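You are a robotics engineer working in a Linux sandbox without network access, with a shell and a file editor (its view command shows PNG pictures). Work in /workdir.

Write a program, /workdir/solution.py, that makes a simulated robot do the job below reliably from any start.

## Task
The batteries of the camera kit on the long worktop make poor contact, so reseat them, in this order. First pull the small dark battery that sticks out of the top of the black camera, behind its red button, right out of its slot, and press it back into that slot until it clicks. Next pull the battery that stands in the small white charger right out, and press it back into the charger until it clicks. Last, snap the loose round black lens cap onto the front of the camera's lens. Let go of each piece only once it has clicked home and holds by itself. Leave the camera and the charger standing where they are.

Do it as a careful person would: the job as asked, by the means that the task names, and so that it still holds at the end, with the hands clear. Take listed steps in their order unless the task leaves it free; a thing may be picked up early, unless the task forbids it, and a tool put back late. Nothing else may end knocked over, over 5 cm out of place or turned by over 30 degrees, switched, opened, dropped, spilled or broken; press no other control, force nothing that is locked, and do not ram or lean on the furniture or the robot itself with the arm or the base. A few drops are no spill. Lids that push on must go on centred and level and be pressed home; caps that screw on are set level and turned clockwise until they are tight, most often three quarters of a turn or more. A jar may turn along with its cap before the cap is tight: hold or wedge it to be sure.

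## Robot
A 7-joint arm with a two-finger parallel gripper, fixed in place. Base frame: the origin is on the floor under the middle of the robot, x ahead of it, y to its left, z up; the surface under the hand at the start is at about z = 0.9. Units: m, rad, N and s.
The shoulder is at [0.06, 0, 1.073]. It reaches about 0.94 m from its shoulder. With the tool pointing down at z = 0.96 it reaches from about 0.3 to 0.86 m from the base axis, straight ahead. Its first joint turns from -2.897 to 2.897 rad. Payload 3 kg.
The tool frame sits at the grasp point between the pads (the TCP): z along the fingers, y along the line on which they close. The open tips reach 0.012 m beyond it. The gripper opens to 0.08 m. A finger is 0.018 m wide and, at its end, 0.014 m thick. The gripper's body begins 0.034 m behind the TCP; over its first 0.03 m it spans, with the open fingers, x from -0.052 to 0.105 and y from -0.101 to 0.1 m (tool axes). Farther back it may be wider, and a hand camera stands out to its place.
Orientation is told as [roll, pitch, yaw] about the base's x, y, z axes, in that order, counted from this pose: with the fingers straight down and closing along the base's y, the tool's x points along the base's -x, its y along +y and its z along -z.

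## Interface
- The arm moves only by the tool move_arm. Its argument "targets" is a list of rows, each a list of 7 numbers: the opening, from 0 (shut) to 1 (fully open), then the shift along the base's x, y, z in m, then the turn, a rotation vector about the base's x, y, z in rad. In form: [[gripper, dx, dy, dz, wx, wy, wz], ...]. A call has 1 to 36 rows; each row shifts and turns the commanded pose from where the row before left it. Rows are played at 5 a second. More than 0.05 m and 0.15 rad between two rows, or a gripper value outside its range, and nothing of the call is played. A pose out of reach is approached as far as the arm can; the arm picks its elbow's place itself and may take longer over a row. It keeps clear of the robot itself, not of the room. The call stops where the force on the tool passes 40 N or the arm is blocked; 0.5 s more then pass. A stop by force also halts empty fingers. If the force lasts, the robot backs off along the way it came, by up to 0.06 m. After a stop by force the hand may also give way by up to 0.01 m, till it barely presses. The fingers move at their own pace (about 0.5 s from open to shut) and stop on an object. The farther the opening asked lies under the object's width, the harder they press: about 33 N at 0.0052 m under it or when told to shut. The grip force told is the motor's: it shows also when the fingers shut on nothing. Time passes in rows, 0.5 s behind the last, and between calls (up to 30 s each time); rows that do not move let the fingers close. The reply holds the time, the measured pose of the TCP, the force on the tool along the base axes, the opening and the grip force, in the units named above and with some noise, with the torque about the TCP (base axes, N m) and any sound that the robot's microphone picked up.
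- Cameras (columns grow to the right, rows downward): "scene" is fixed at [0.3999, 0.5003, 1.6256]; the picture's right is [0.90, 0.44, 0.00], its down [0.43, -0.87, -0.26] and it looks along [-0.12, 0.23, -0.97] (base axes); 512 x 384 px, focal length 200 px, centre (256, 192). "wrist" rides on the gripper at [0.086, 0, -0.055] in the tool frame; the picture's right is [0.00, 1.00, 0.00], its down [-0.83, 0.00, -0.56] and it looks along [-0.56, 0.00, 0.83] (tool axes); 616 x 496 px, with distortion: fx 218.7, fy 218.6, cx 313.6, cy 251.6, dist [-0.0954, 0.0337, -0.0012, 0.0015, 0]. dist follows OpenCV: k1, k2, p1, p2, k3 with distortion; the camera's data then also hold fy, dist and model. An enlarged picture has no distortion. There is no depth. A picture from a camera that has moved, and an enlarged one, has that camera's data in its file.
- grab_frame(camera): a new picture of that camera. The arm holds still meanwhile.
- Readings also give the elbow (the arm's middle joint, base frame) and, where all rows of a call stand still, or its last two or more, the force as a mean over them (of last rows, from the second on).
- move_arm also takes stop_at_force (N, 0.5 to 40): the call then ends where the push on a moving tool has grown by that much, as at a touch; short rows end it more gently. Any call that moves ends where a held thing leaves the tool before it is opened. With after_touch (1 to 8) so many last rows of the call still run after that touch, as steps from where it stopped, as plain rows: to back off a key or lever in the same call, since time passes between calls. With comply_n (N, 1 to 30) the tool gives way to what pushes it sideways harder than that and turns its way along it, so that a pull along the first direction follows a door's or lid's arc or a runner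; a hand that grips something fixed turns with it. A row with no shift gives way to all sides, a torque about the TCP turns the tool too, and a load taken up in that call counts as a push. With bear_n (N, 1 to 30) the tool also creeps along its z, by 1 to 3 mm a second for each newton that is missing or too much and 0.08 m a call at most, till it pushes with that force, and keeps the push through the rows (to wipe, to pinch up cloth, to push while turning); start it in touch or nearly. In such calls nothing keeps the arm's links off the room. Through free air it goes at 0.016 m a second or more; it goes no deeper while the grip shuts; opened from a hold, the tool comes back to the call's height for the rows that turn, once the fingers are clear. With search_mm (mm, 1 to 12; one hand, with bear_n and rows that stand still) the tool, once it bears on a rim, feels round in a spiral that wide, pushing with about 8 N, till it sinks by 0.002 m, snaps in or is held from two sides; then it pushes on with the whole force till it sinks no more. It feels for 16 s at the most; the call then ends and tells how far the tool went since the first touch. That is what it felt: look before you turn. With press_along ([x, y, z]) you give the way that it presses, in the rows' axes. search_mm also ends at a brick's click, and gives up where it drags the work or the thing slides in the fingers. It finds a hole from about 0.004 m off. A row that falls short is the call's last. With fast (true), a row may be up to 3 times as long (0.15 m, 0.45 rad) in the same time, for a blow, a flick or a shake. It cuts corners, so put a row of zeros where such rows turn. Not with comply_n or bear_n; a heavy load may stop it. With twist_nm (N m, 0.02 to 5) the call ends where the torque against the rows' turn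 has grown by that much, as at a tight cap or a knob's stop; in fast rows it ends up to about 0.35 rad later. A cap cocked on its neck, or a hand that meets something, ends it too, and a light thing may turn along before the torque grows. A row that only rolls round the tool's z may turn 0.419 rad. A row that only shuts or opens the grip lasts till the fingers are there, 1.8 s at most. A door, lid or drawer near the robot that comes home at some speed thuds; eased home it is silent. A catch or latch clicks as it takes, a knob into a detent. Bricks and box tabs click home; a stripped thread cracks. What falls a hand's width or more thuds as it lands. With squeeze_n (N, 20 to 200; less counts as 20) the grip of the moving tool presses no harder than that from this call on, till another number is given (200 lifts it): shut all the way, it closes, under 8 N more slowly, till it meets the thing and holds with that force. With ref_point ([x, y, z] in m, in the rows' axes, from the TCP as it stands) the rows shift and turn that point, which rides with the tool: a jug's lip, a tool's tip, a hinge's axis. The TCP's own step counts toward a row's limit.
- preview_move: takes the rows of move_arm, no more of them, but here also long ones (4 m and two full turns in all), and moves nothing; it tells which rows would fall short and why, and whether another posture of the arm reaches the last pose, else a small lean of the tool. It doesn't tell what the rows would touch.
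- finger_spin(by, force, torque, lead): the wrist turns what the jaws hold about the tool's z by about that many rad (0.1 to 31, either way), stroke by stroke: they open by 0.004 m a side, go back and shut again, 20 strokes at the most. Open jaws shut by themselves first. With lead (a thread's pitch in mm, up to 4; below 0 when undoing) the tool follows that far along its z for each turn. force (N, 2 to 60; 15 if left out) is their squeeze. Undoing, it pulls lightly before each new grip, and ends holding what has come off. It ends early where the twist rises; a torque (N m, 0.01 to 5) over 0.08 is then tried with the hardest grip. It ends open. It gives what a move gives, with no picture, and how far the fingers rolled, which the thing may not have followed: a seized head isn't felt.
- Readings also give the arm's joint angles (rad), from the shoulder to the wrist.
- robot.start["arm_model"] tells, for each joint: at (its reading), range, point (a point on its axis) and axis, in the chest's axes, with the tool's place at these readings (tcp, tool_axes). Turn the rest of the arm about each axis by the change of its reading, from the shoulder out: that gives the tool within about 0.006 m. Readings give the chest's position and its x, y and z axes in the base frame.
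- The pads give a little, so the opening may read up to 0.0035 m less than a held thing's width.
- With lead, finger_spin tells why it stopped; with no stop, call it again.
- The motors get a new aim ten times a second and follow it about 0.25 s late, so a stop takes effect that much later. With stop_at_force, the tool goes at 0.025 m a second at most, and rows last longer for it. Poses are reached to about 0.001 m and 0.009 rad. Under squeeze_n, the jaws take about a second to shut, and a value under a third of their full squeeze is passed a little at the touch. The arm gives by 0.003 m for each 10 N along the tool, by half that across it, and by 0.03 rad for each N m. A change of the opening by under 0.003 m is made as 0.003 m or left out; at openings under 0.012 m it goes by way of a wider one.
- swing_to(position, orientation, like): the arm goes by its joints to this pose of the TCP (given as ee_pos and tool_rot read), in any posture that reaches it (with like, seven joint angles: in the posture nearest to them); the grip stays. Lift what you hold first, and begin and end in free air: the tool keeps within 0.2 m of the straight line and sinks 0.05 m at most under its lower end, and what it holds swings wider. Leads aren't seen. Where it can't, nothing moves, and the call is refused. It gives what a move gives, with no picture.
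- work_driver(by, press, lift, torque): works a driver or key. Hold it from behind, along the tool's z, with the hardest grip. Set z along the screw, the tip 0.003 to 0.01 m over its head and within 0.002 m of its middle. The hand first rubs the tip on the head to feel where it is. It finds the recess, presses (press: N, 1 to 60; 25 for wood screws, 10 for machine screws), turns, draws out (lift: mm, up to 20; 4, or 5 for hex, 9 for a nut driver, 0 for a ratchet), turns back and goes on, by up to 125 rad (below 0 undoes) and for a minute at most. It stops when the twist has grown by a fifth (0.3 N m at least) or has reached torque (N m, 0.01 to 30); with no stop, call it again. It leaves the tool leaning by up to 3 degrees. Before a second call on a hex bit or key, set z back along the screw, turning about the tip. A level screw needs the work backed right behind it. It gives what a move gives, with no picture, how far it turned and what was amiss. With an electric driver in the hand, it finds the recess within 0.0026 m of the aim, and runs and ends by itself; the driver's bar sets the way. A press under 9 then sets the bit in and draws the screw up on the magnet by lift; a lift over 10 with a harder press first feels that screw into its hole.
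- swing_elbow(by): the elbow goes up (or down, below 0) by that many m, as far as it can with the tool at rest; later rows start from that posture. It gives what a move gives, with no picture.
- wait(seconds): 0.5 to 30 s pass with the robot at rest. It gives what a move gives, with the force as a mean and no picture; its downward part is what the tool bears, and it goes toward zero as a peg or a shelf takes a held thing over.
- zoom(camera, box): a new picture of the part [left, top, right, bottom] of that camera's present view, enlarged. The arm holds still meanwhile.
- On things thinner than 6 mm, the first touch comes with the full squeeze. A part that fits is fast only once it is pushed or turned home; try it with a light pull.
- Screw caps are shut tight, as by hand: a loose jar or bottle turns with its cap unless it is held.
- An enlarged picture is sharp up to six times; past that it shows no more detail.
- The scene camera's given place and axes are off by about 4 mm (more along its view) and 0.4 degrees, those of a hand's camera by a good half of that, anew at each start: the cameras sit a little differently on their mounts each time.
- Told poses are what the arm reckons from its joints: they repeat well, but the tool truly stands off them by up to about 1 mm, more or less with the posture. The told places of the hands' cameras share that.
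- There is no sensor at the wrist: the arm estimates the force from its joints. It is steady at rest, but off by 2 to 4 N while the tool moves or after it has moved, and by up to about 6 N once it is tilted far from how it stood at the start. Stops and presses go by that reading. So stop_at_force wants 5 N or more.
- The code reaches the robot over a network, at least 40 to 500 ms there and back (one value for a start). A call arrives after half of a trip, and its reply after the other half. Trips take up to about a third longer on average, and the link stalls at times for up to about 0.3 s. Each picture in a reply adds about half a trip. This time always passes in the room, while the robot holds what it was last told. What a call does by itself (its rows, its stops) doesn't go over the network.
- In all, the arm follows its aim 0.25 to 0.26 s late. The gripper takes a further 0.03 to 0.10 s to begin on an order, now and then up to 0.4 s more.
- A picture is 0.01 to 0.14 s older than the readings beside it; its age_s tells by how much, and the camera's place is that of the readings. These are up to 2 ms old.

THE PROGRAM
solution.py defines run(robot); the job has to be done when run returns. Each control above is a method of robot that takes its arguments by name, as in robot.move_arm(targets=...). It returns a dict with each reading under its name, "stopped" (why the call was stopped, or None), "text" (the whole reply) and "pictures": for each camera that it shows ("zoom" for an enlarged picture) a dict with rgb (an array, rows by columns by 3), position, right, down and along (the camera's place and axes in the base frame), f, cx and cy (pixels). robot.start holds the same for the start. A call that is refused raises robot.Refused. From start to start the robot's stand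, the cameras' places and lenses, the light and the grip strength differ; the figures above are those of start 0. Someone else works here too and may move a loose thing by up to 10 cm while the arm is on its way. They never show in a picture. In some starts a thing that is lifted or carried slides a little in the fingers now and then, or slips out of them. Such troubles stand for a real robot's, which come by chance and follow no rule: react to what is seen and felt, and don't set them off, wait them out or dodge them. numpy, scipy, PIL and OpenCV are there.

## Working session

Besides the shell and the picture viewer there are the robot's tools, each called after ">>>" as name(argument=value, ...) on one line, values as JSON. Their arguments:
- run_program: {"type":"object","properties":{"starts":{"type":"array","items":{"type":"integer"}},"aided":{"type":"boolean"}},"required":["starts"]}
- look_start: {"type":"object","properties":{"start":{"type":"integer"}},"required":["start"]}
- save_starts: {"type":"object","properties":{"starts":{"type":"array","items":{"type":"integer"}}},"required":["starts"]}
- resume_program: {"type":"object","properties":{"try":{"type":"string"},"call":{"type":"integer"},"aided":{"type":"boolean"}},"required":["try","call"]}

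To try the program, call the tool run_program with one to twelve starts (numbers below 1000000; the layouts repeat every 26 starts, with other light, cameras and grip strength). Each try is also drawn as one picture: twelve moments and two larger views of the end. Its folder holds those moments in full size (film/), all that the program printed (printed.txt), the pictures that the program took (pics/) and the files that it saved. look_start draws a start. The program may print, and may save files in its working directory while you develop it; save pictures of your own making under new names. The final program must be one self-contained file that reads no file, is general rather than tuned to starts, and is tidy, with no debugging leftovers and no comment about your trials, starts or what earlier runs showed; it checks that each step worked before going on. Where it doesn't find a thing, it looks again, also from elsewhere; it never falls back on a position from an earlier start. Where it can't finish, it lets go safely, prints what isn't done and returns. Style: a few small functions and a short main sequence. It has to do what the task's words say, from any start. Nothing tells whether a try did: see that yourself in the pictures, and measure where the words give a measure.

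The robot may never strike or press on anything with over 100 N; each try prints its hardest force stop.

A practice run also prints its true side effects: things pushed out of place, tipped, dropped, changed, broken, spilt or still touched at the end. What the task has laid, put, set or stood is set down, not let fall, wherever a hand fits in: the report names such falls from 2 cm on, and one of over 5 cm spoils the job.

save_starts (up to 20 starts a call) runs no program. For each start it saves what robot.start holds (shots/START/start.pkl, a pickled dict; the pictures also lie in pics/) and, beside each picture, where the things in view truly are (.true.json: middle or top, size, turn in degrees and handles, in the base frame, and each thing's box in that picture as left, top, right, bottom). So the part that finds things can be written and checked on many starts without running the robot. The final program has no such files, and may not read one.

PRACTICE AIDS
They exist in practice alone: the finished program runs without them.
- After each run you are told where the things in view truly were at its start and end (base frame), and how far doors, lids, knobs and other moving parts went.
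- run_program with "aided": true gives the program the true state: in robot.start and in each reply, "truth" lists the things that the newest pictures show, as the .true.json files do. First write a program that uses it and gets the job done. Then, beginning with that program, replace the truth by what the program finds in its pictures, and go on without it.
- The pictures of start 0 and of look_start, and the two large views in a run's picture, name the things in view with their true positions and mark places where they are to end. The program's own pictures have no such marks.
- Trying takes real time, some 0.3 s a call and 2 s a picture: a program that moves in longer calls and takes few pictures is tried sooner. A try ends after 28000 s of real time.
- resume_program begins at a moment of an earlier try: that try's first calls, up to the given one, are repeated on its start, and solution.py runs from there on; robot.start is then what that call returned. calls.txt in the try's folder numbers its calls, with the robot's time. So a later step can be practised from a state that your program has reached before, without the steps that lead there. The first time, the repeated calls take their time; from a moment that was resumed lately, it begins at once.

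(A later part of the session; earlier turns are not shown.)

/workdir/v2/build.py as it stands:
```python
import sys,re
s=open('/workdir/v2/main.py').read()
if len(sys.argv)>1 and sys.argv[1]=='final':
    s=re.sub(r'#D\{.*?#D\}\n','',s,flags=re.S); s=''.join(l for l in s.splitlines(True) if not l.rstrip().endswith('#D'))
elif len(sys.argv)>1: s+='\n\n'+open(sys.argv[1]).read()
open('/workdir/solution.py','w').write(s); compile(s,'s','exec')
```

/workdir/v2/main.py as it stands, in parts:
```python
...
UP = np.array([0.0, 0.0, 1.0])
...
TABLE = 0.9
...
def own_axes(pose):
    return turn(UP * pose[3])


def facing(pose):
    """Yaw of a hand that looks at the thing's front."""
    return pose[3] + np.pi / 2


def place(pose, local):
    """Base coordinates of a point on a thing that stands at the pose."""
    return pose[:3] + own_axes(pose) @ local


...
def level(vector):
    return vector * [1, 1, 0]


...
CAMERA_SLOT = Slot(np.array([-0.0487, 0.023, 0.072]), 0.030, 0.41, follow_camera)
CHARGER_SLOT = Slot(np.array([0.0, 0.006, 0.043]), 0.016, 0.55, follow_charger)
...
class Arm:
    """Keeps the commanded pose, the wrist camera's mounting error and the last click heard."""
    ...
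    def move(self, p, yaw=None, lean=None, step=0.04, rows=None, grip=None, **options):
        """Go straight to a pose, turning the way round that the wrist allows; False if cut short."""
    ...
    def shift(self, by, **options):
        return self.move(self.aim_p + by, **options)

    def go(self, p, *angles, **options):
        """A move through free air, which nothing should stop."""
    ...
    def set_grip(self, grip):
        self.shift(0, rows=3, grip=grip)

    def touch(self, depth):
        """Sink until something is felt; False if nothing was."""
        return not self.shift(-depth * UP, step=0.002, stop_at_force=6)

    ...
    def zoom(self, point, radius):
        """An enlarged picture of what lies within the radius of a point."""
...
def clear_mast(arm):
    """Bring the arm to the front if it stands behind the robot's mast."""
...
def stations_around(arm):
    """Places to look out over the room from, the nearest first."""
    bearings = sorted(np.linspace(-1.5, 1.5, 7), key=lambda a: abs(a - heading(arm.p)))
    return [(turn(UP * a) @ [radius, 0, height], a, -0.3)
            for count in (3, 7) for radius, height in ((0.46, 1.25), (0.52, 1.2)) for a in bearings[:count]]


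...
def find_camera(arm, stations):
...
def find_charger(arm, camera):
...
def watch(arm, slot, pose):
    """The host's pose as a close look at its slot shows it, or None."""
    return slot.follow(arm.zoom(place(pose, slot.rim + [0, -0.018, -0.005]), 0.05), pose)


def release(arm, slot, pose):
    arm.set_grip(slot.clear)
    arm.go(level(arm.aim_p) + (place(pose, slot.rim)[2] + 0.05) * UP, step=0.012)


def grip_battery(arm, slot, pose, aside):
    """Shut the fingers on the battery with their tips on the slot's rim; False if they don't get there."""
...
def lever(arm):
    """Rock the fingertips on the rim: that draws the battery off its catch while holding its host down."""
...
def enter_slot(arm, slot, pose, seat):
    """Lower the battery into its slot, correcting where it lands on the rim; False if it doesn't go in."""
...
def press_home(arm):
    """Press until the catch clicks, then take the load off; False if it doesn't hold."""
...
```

View /workdir/m.png

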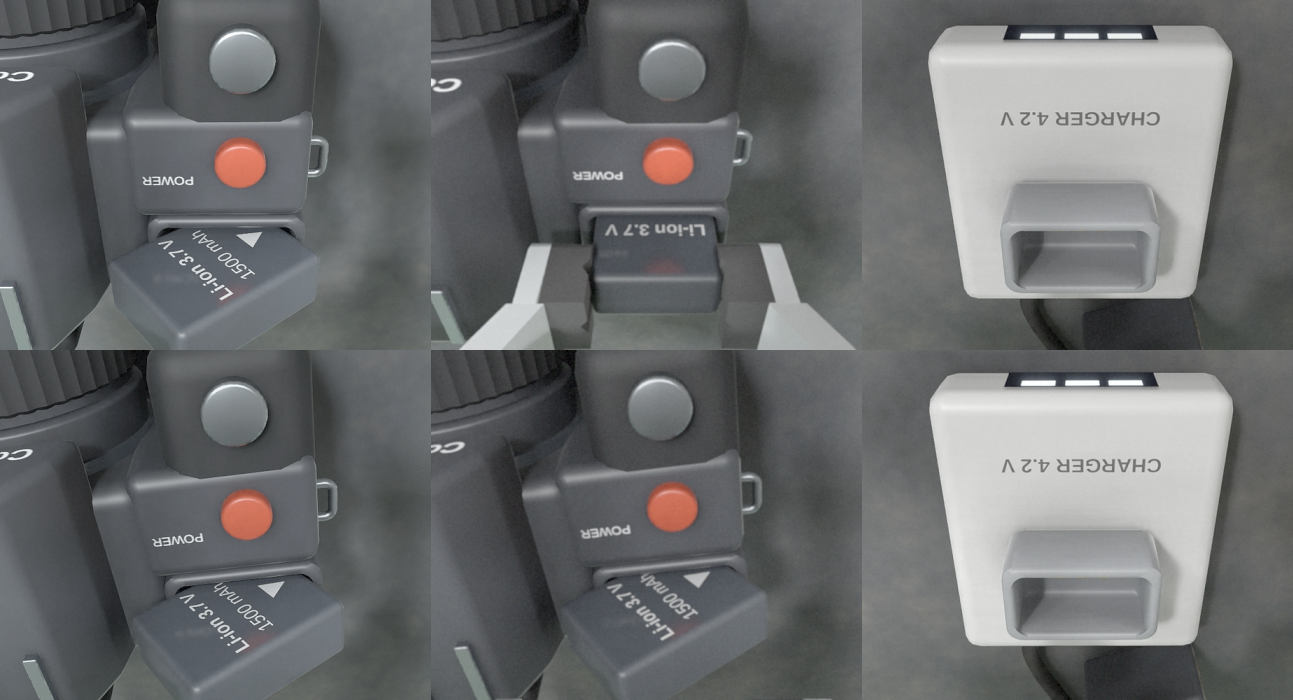

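```bash
cd /workdir/v2; cp main.py main_083.py; cat > t12.py <<'E'
def holds_battery(arm):
    return arm.state['grasp_force']>6 and 0.026 < arm.opening < 0.033

def pull_out(arm, slot, pose):
    seat, before = arm.p, watch(arm, slot, pose)
    if arm.latched:
        lever(arm)
    arm.shift(0.005 * UP, lean=0, grip=(arm.opening-UNDER)/0.08 if UNDER else 0)
    after = watch(arm, slot, pose)
    if arm.latched or before is None or after is None or np.linalg.norm((after - before)[:3]) > 0.0022:
        arm.touch(0.015)
        return None
    g=(arm.opening,arm.state['grasp_force'])
    arm.move(level(arm.aim_p) + (seat[2] + 0.052) * UP, step=0.01)
    arm.info=(g,arm.opening,arm.state['grasp_force'])
    if not holds_battery(arm):
        return None
    return after, seat + (after - before)[:3]

def run(robot):
    arm=Arm(robot); arm.keep=lambda p:None; clear_mast(arm)
    camera=find_camera(arm, stations_around(arm)); charger=find_charger(arm,camera)
    hosts=[[CAMERA_SLOT,camera,'camera battery',True],[CHARGER_SLOT,charger,'spare battery',True]]
    lifts=0
    for k in range(N):
        if not hosts: break
        h=hosts[k%len(hosts)]; slot,pose,name,arm.latched=h
        arm.go(level(arm.aim_p)+(TABLE+0.135)*UP)
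        arm.go(place(pose, slot.rim + 0.065 * UP), facing(pose), 0, grip=slot.clear)
        arm.go(place(pose, slot.rim + 0.05 * UP))
        seen=watch(arm,slot,pose); pose=h[1]=pose if seen is None else seen
        arm.info=None
        out = grip_battery(arm, slot, pose, -0.0003) and pull_out(arm, slot, pose)
        ok = out and enter_slot(arm, slot, *out)
        lifts+=arm.info is not None
        lost=arm.info is not None and not holds_battery(arm)
        if ok: arm.set_grip(0); press_home(arm)
        release(arm,slot,pose); h[3]=arm.latched
        if lost or k<2:
            arm.truth.pop(name,None); arm.zoom(place(pose,slot.rim),0.2); t=arm.truth.get(name)
            rel=None if t is None else np.round(1000*(own_axes(pose).T@(t['centre']-pose[:3])-slot.rim)).tolist()
            print(name[0],k,'LOST' if lost else 'held',arm.info,rel,t and (t['tilt'],round(t['yaw']-np.degrees(pose[3]))),arm.state['clock'],file=open('slips.txt','a'))
            if lost and (t is None or t['tilt']>8 or abs(rel[0])+abs(rel[1])>5): hosts.remove(h)
    print('lifts',lifts,file=open('slips.txt','a'))
N=24
UNDER=0.002
E
python build.py t12.py
```

```text
(no output)
```

>>> run_program(starts=[68,69,72,73,78], aided=true)

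```text
start 68: the program ran to its end; ended at 1058 s after 682 calls; force stops 0; side effects: none; picture: runs/084_start68/film.png
truly, at the start (base frame, m): camera middle [0.676, -0.36, 0.948], turned -90.0 degrees; battery charger middle [0.726, -0.15, 0.921], turned -90.0 degrees; lens focus ring middle [0.632, -0.362, 0.937], turned to 0.0 degrees (shut 0.0, open 90.0); shutter button middle [0.649, -0.308, 0.973], slid to -0.0 (shut 0.0, open 0.002); spare battery middle [0.732, -0.15, 0.947], turned -90.0 degrees; camera battery middle [0.699, -0.311, 0.962], turned -90.0 degrees
truly, at the end (base frame, m): camera middle [0.69, -0.378, 0.948], turned -89.0 degrees; battery charger middle [0.734, -0.146, 0.921], turned -90.0 degrees; lens focus ring middle [0.646, -0.38, 0.937], turned to 0.0 degrees (shut 0.0, open 90.0); spare battery middle [0.74, -0.146, 0.948], turned -90.0 degrees; battery charger cord middle [0.905, -0.166, 0.934]; camera battery middle [0.713, -0.329, 0.963], turned -90.0 degrees; battery charger plug middle [1.001, -0.18, 1.07], turned -90.0 degrees; mode dial middle [0.701, -0.422, 0.978], turned to 0.0 degrees (shut 0.0, open 200.0); tea towel middle [0.74, 0.152, 0.903], its own corners [[0.573, 0.266, 0.901], [0.575, 0.261, 0.903], [0.582, 0.262, 0.904], [0.586, 0.262, 0.906]], 27% lying open; kitchen roll middle [0.943, 0.098, 1.181], turned -90.0 degrees; jar of corn flakes middle [0.949, -0.152, 1.342], turned -81.0 degrees; jar of coffee beans middle [0.949, -0.04, 1.342], turned -89.0 degrees; top drawer middle [0.528, -0.418, 0.769], slid to 0.0 (shut 0.0, open 0.475); jar of chickpeas middle [0.949, -0.264, 1.342], turned -73.0 degrees
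truly, parts that move: lens focus ring turns from 0 (shut) to 90 (open) degrees: 0 at the start, 0 to 0 on the way, 0 at the end; shutter button slides from 0 (shut) to 2 (open) mm: -0 at the start, -0 to -0 on the way, -0 at the end; mode dial turns from 0 (shut) to 200 (open) degrees: 0 at the start, 0 to 0 on the way, 0 at the end; top drawer slides from 0 (shut) to 475 (open) mm: 0 at the start, 0 to 0 on the way, 0 at the end; camera power button slides from 0 (shut) to 2 (open) mm: -0 at the start, -0 to -0 on the way, -0 at the end; kettle lid turns from 0 (shut) to 82 (open) degrees: -0 at the start, -0 to -0 on the way, -0 at the end; second drawer slides from 0 (shut) to 475 (open) mm: 0 at the start, 0 to 0 on the way, 0 at the end

start 69: the program crashed; ended at 751 s after 552 calls; force stops 0; side effects: none; picture: runs/084_start69/film.png
truly, at the start (base frame, m): camera middle [0.31, 0.726, 0.948], turned 0.0 degrees; battery charger middle [0.1, 0.776, 0.921], turned 0.0 degrees; lens focus ring middle [0.312, 0.682, 0.937], turned to 0.0 degrees (shut 0.0, open 90.0); shutter button middle [0.258, 0.699, 0.973], slid to -0.0 (shut 0.0, open 0.002); camera power button middle [0.258, 0.722, 0.973], slid to -0.0 (shut 0.0, open 0.002); camera battery middle [0.261, 0.749, 0.962], turned 0.0 degrees; mode dial middle [0.354, 0.737, 0.978], turned to 0.0 degrees (shut 0.0, open 200.0); spare battery middle [0.1, 0.782, 0.947], turned 0.0 degrees; lens cap middle [0.5, 0.55, 0.905], turned 0.0 degrees
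truly, at the end (base frame, m): camera middle [0.328, 0.739, 0.948], turned 2.0 degrees; battery charger middle [0.099, 0.785, 0.921], turned 0.0 degrees; lens focus ring middle [0.332, 0.695, 0.937], turned to 0.1 degrees (shut 0.0, open 90.0); camera power button middle [0.276, 0.733, 0.973], slid to -0.0 (shut 0.0, open 0.002); camera battery middle [0.279, 0.762, 0.963], turned 2.0 degrees; shutter button middle [0.277, 0.71, 0.973], slid to -0.0 (shut 0.0, open 0.002); mode dial middle [0.372, 0.752, 0.978], turned to 0.0 degrees (shut 0.0, open 200.0); spare battery middle [0.098, 0.791, 0.948], turned 1.0 degrees; battery charger cord middle [0.117, 0.955, 0.934]; lens cap middle [0.5, 0.55, 0.905], turned 0.0 degrees; top drawer middle [0.368, 0.578, 0.769], slid to 0.0 (shut 0.0, open 0.475); teaspoon middle [0.58, 0.66, 0.907], turned 10.0 degrees; kettle base plug middle [0.52, 1.051, 1.07], turned 0.0 degrees; jar of chickpeas middle [0.214, 0.999, 1.342], turned 17.0 degrees; kettle base cord middle [0.582, 0.998, 0.93]; jar of corn flakes middle [0.102, 0.999, 1.342], turned 9.0 degrees
truly, parts that move: lens focus ring turns from 0 (shut) to 90 (open) degrees: 0 at the start, 0 to 0.1 on the way, 0.1 at the end; shutter button slides from 0 (shut) to 2 (open) mm: -0 at the start, -0 to -0 on the way, -0 at the end; camera power button slides from 0 (shut) to 2 (open) mm: -0 at the start, -0 to -0 on the way, -0 at the end; mode dial turns from 0 (shut) to 200 (open) degrees: 0 at the start, 0 to 0 on the way, 0 at the end; top drawer slides from 0 (shut) to 475 (open) mm: 0 at the start, 0 to 0 on the way, 0 at the end; kettle lid turns from 0 (shut) to 82 (open) degrees: -0 at the start, -0 to -0 on the way, -0 at the end; second drawer slides from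 0 (shut) to 475 (open) mm: 0 at the start, 0 to 0 on the way, 0 at the end
Traceback (most recent call last):
  File "solution.py", line 843, in run
    arm.go(place(pose, slot.rim + 0.065 * UP), facing(pose), 0, grip=slot.clear)
    ~~~~~~^^^^^^^^^^^^^^^^^^^^^^^^^^^^^^^^^^^^^^^^^^^^^^^^^^^^^^^^^^^^^^^^^^^^^^
  File "solution.py", line 320, in go
    raise OutOfReach('a pose is out of reach')
<run_path>.OutOfReach: a pose is out of reach

start 72: the program ran to its end; ended at 890 s after 699 calls; force stops 0; side effects: none; picture: runs/084_start72/film.png
truly, at the start (base frame, m): camera middle [0.31, 0.676, 0.948], turned 0.0 degrees; battery charger middle [0.1, 0.726, 0.921], turned 0.0 degrees; lens focus ring middle [0.312, 0.632, 0.937], turned to 0.0 degrees (shut 0.0, open 90.0); lens cap middle [0.5, 0.5, 0.905], turned 0.0 degrees; shutter button middle [0.258, 0.649, 0.973], slid to -0.0 (shut 0.0, open 0.002); mode dial middle [0.354, 0.687, 0.978], turned to 0.0 degrees (shut 0.0, open 200.0); camera power button middle [0.258, 0.672, 0.973], slid to -0.0 (shut 0.0, open 0.002)
truly, at the end (base frame, m): camera middle [0.323, 0.689, 0.948], turned 2.0 degrees; battery charger middle [0.096, 0.735, 0.921], turned 0.0 degrees; lens focus ring middle [0.326, 0.645, 0.937], turned to 0.0 degrees (shut 0.0, open 90.0); spare battery middle [0.096, 0.741, 0.948], turned 0.0 degrees; battery charger cord middle [0.116, 0.906, 0.934]; camera battery middle [0.273, 0.711, 0.963], turned 1.0 degrees; tea towel middle [-0.202, 0.74, 0.903], its own corners [[-0.316, 0.573, 0.901], [-0.311, 0.575, 0.903], [-0.312, 0.582, 0.904], [-0.312, 0.586, 0.906]], 27% lying open; kitchen roll middle [-0.148, 0.943, 1.181], turned 0.0 degrees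; jar of corn flakes middle [0.102, 0.949, 1.342], turned 9.0 degrees; jar of coffee beans middle [-0.01, 0.949, 1.342], turned 1.0 degrees; top drawer middle [0.368, 0.528, 0.769], slid to 0.0 (shut 0.0, open 0.475); jar of chickpeas middle [0.214, 0.949, 1.342], turned 17.0 degrees
truly, parts that move: lens focus ring turns from 0 (shut) to 90 (open) degrees: 0 at the start, 0 to 0 on the way, 0 at the end; shutter button slides from 0 (shut) to 2 (open) mm: -0 at the start, -0 to -0 on the way, -0 at the end; mode dial turns from 0 (shut) to 200 (open) degrees: 0 at the start, 0 to 0 on the way, 0 at the end; camera power button slides from 0 (shut) to 2 (open) mm: -0 at the start, -0 to -0 on the way, -0 at the end; top drawer slides from 0 (shut) to 475 (open) mm: 0 at the start, 0 to 0 on the way, 0 at the end; kettle lid turns from 0 (shut) to 82 (open) degrees: -0 at the start, -0 to -0 on the way, -0 at the end; second drawer slides from 0 (shut) to 475 (open) mm: 0 at the start, 0 to 0 on the way, 0 at the end

start 73: the program ran to its end; ended at 936 s after 742 calls; force stops 0; side effects: none; picture: runs/084_start73/film.png
truly, at the start (base frame, m): camera middle [0.31, 0.676, 0.948], turned 0.0 degrees; battery charger middle [0.1, 0.726, 0.921], turned 0.0 degrees; lens focus ring middle [0.312, 0.632, 0.937], turned to 0.0 degrees (shut 0.0, open 90.0)
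truly, at the end (base frame, m): camera middle [0.328, 0.692, 0.948], turned 1.0 degrees; battery charger middle [0.096, 0.733, 0.921], turned 2.0 degrees; lens focus ring middle [0.331, 0.648, 0.937], turned to 0.0 degrees (shut 0.0, open 90.0); spare battery middle [0.095, 0.74, 0.948], turned 2.0 degrees; battery charger cord middle [0.114, 0.904, 0.934]; camera battery middle [0.278, 0.715, 0.963], turned 1.0 degrees; battery charger plug middle [0.13, 1.001, 1.07], turned 0.0 degrees; mode dial middle [0.372, 0.704, 0.978], turned to 0.0 degrees (shut 0.0, open 200.0); tea towel middle [-0.202, 0.74, 0.903], its own corners [[-0.316, 0.573, 0.901], [-0.311, 0.575, 0.903], [-0.312, 0.582, 0.904], [-0.312, 0.586, 0.906]], 27% lying open; kitchen roll middle [-0.148, 0.943, 1.181], turned 0.0 degrees
truly, parts that move: lens focus ring turns from 0 (shut) to 90 (open) degrees: 0 at the start, 0 to 0 on the way, 0 at the end; shutter button slides from 0 (shut) to 2 (open) mm: -0 at the start, -0 to -0 on the way, -0 at the end; camera power button slides from 0 (shut) to 2 (open) mm: -0 at the start, -0 to -0 on the way, -0 at the end; mode dial turns from 0 (shut) to 200 (open) degrees: 0 at the start, 0 to 0 on the way, 0 at the end; top drawer slides from 0 (shut) to 475 (open) mm: 0 at the start, 0 to 0 on the way, 0 at the end; kettle lid turns from 0 (shut) to 82 (open) degrees: -0 at the start, -0 to -0 on the way, -0 at the end

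start 78: the program ran to its end; ended at 1125 s after 697 calls; force stops 0; side effects: none; picture: runs/084_start78/film.png
truly, at the start (base frame, m): camera middle [0.36, 0.626, 0.948], turned 0.0 degrees; battery charger middle [0.15, 0.676, 0.921], turned 0.0 degrees; lens focus ring middle [0.362, 0.582, 0.937], turned to 0.0 degrees (shut 0.0, open 90.0); lens cap middle [0.55, 0.45, 0.905], turned 0.0 degrees
truly, at the end (base frame, m): camera middle [0.379, 0.637, 0.948], turned 2.0 degrees; battery charger middle [0.147, 0.678, 0.921], turned 3.0 degrees; lens focus ring middle [0.383, 0.593, 0.937], turned to 0.0 degrees (shut 0.0, open 90.0); spare battery middle [0.147, 0.685, 0.948], turned 3.0 degrees; battery charger cord middle [0.164, 0.851, 0.934]; camera battery middle [0.33, 0.659, 0.963], turned 1.0 degrees; tea towel middle [-0.152, 0.69, 0.903], its own corners [[-0.266, 0.523, 0.901], [-0.261, 0.525, 0.903], [-0.262, 0.532, 0.904], [-0.262, 0.536, 0.906]], 27% lying open; kitchen roll middle [-0.098, 0.893, 1.181], turned 0.0 degrees; jar of corn flakes middle [0.152, 0.899, 1.342], turned 9.0 degrees; top drawer middle [0.418, 0.478, 0.769], slid to 0.0 (shut 0.0, open 0.475); jar of coffee beans middle [0.04, 0.899, 1.342], turned 1.0 degrees; jar of chickpeas middle [0.264, 0.899, 1.342], turned 17.0 degrees
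truly, parts that move: lens focus ring turns from 0 (shut) to 90 (open) degrees: 0 at the start, 0 to 0 on the way, 0 at the end; shutter button slides from 0 (shut) to 2 (open) mm: -0 at the start, -0 to -0 on the way, -0 at the end; camera power button slides from 0 (shut) to 2 (open) mm: -0 at the start, -0 to -0 on the way, -0 at the end; mode dial turns from 0 (shut) to 200 (open) degrees: 0 at the start, 0 to 0 on the way, 0 at the end; top drawer slides from 0 (shut) to 475 (open) mm: 0 at the start, 0 to 0 on the way, 0 at the end; kettle lid turns from 0 (shut) to 82 (open) degrees: -0 at the start, -0 to -0 on the way, -0 at the end; second drawer slides from 0 (shut) to 475 (open) mm: 0 at the start, 0 to 0 on the way, 0 at the end
```

```bash
cd /workdir/v2; tail -n 30 ../runs/084_start*/slips.txt
```

```text
==> ../runs/084_start68/slips.txt <==
c 0 held ((0.0292, 22.2), 0.0292, 21.3) [1.0, 1.0, -9.0] (0, 0) 66.0
s 1 held ((0.0296, 22.1), 0.0296, 22.1) [0.0, 0.0, 5.0] (0, 0) 110.1
lifts 23

==> ../runs/084_start69/slips.txt <==
c 0 held ((0.0294, 22.2), 0.0294, 23.1) [3.0, 1.0, -9.0] (0, 1) 56.2
s 1 held ((0.0297, 22.7), 0.0297, 22.3) [2.0, 1.0, 5.0] (0, 0) 94.9
c 10 LOST ((0.0294, 22.7), 0.0266, 0.1) [1.0, 1.0, -9.0] (0, 0) 434.2
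s 11 LOST ((0.0297, 23.2), 0.0266, 0.1) [2.0, 0.0, 5.0] (0, -1) 456.1

==> ../runs/084_start72/slips.txt <==
c 0 held ((0.0294, 17.0), 0.0294, 16.8) [1.0, 1.0, -9.0] (0, 1) 57.3
s 1 held ((0.0298, 16.5), 0.0298, 16.6) [-0.0, 1.0, 5.0] (0, 0) 96.4
s 3 LOST ((0.0298, 16.1), 0.0269, 0.0) [0.0, 0.0, 5.0] (0, -2) 161.1
c 14 LOST ((0.0294, 16.2), 0.0272, 0.0) [0.0, 1.0, -9.0] (0, 0) 564.5
lifts 23

==> ../runs/084_start73/slips.txt <==
c 0 held ((0.0293, 22.8), 0.0293, 23.2) [1.0, 1.0, -9.0] (0, 0) 61.8
s 1 held ((0.0295, 22.6), 0.0295, 23.0) [-2.0, -0.0, 5.0] (0, 0) 96.6
lifts 24

==> ../runs/084_start78/slips.txt <==
c 0 held ((0.0295, 18.6), 0.0295, 18.7) [1.0, 4.0, -9.0] (0, 1) 65.6
s 1 LOST ((0.0297, 18.4), 0.027, 0.1) [-1.0, 2.0, 5.0] (0, 1) 92.7
lifts 23
```

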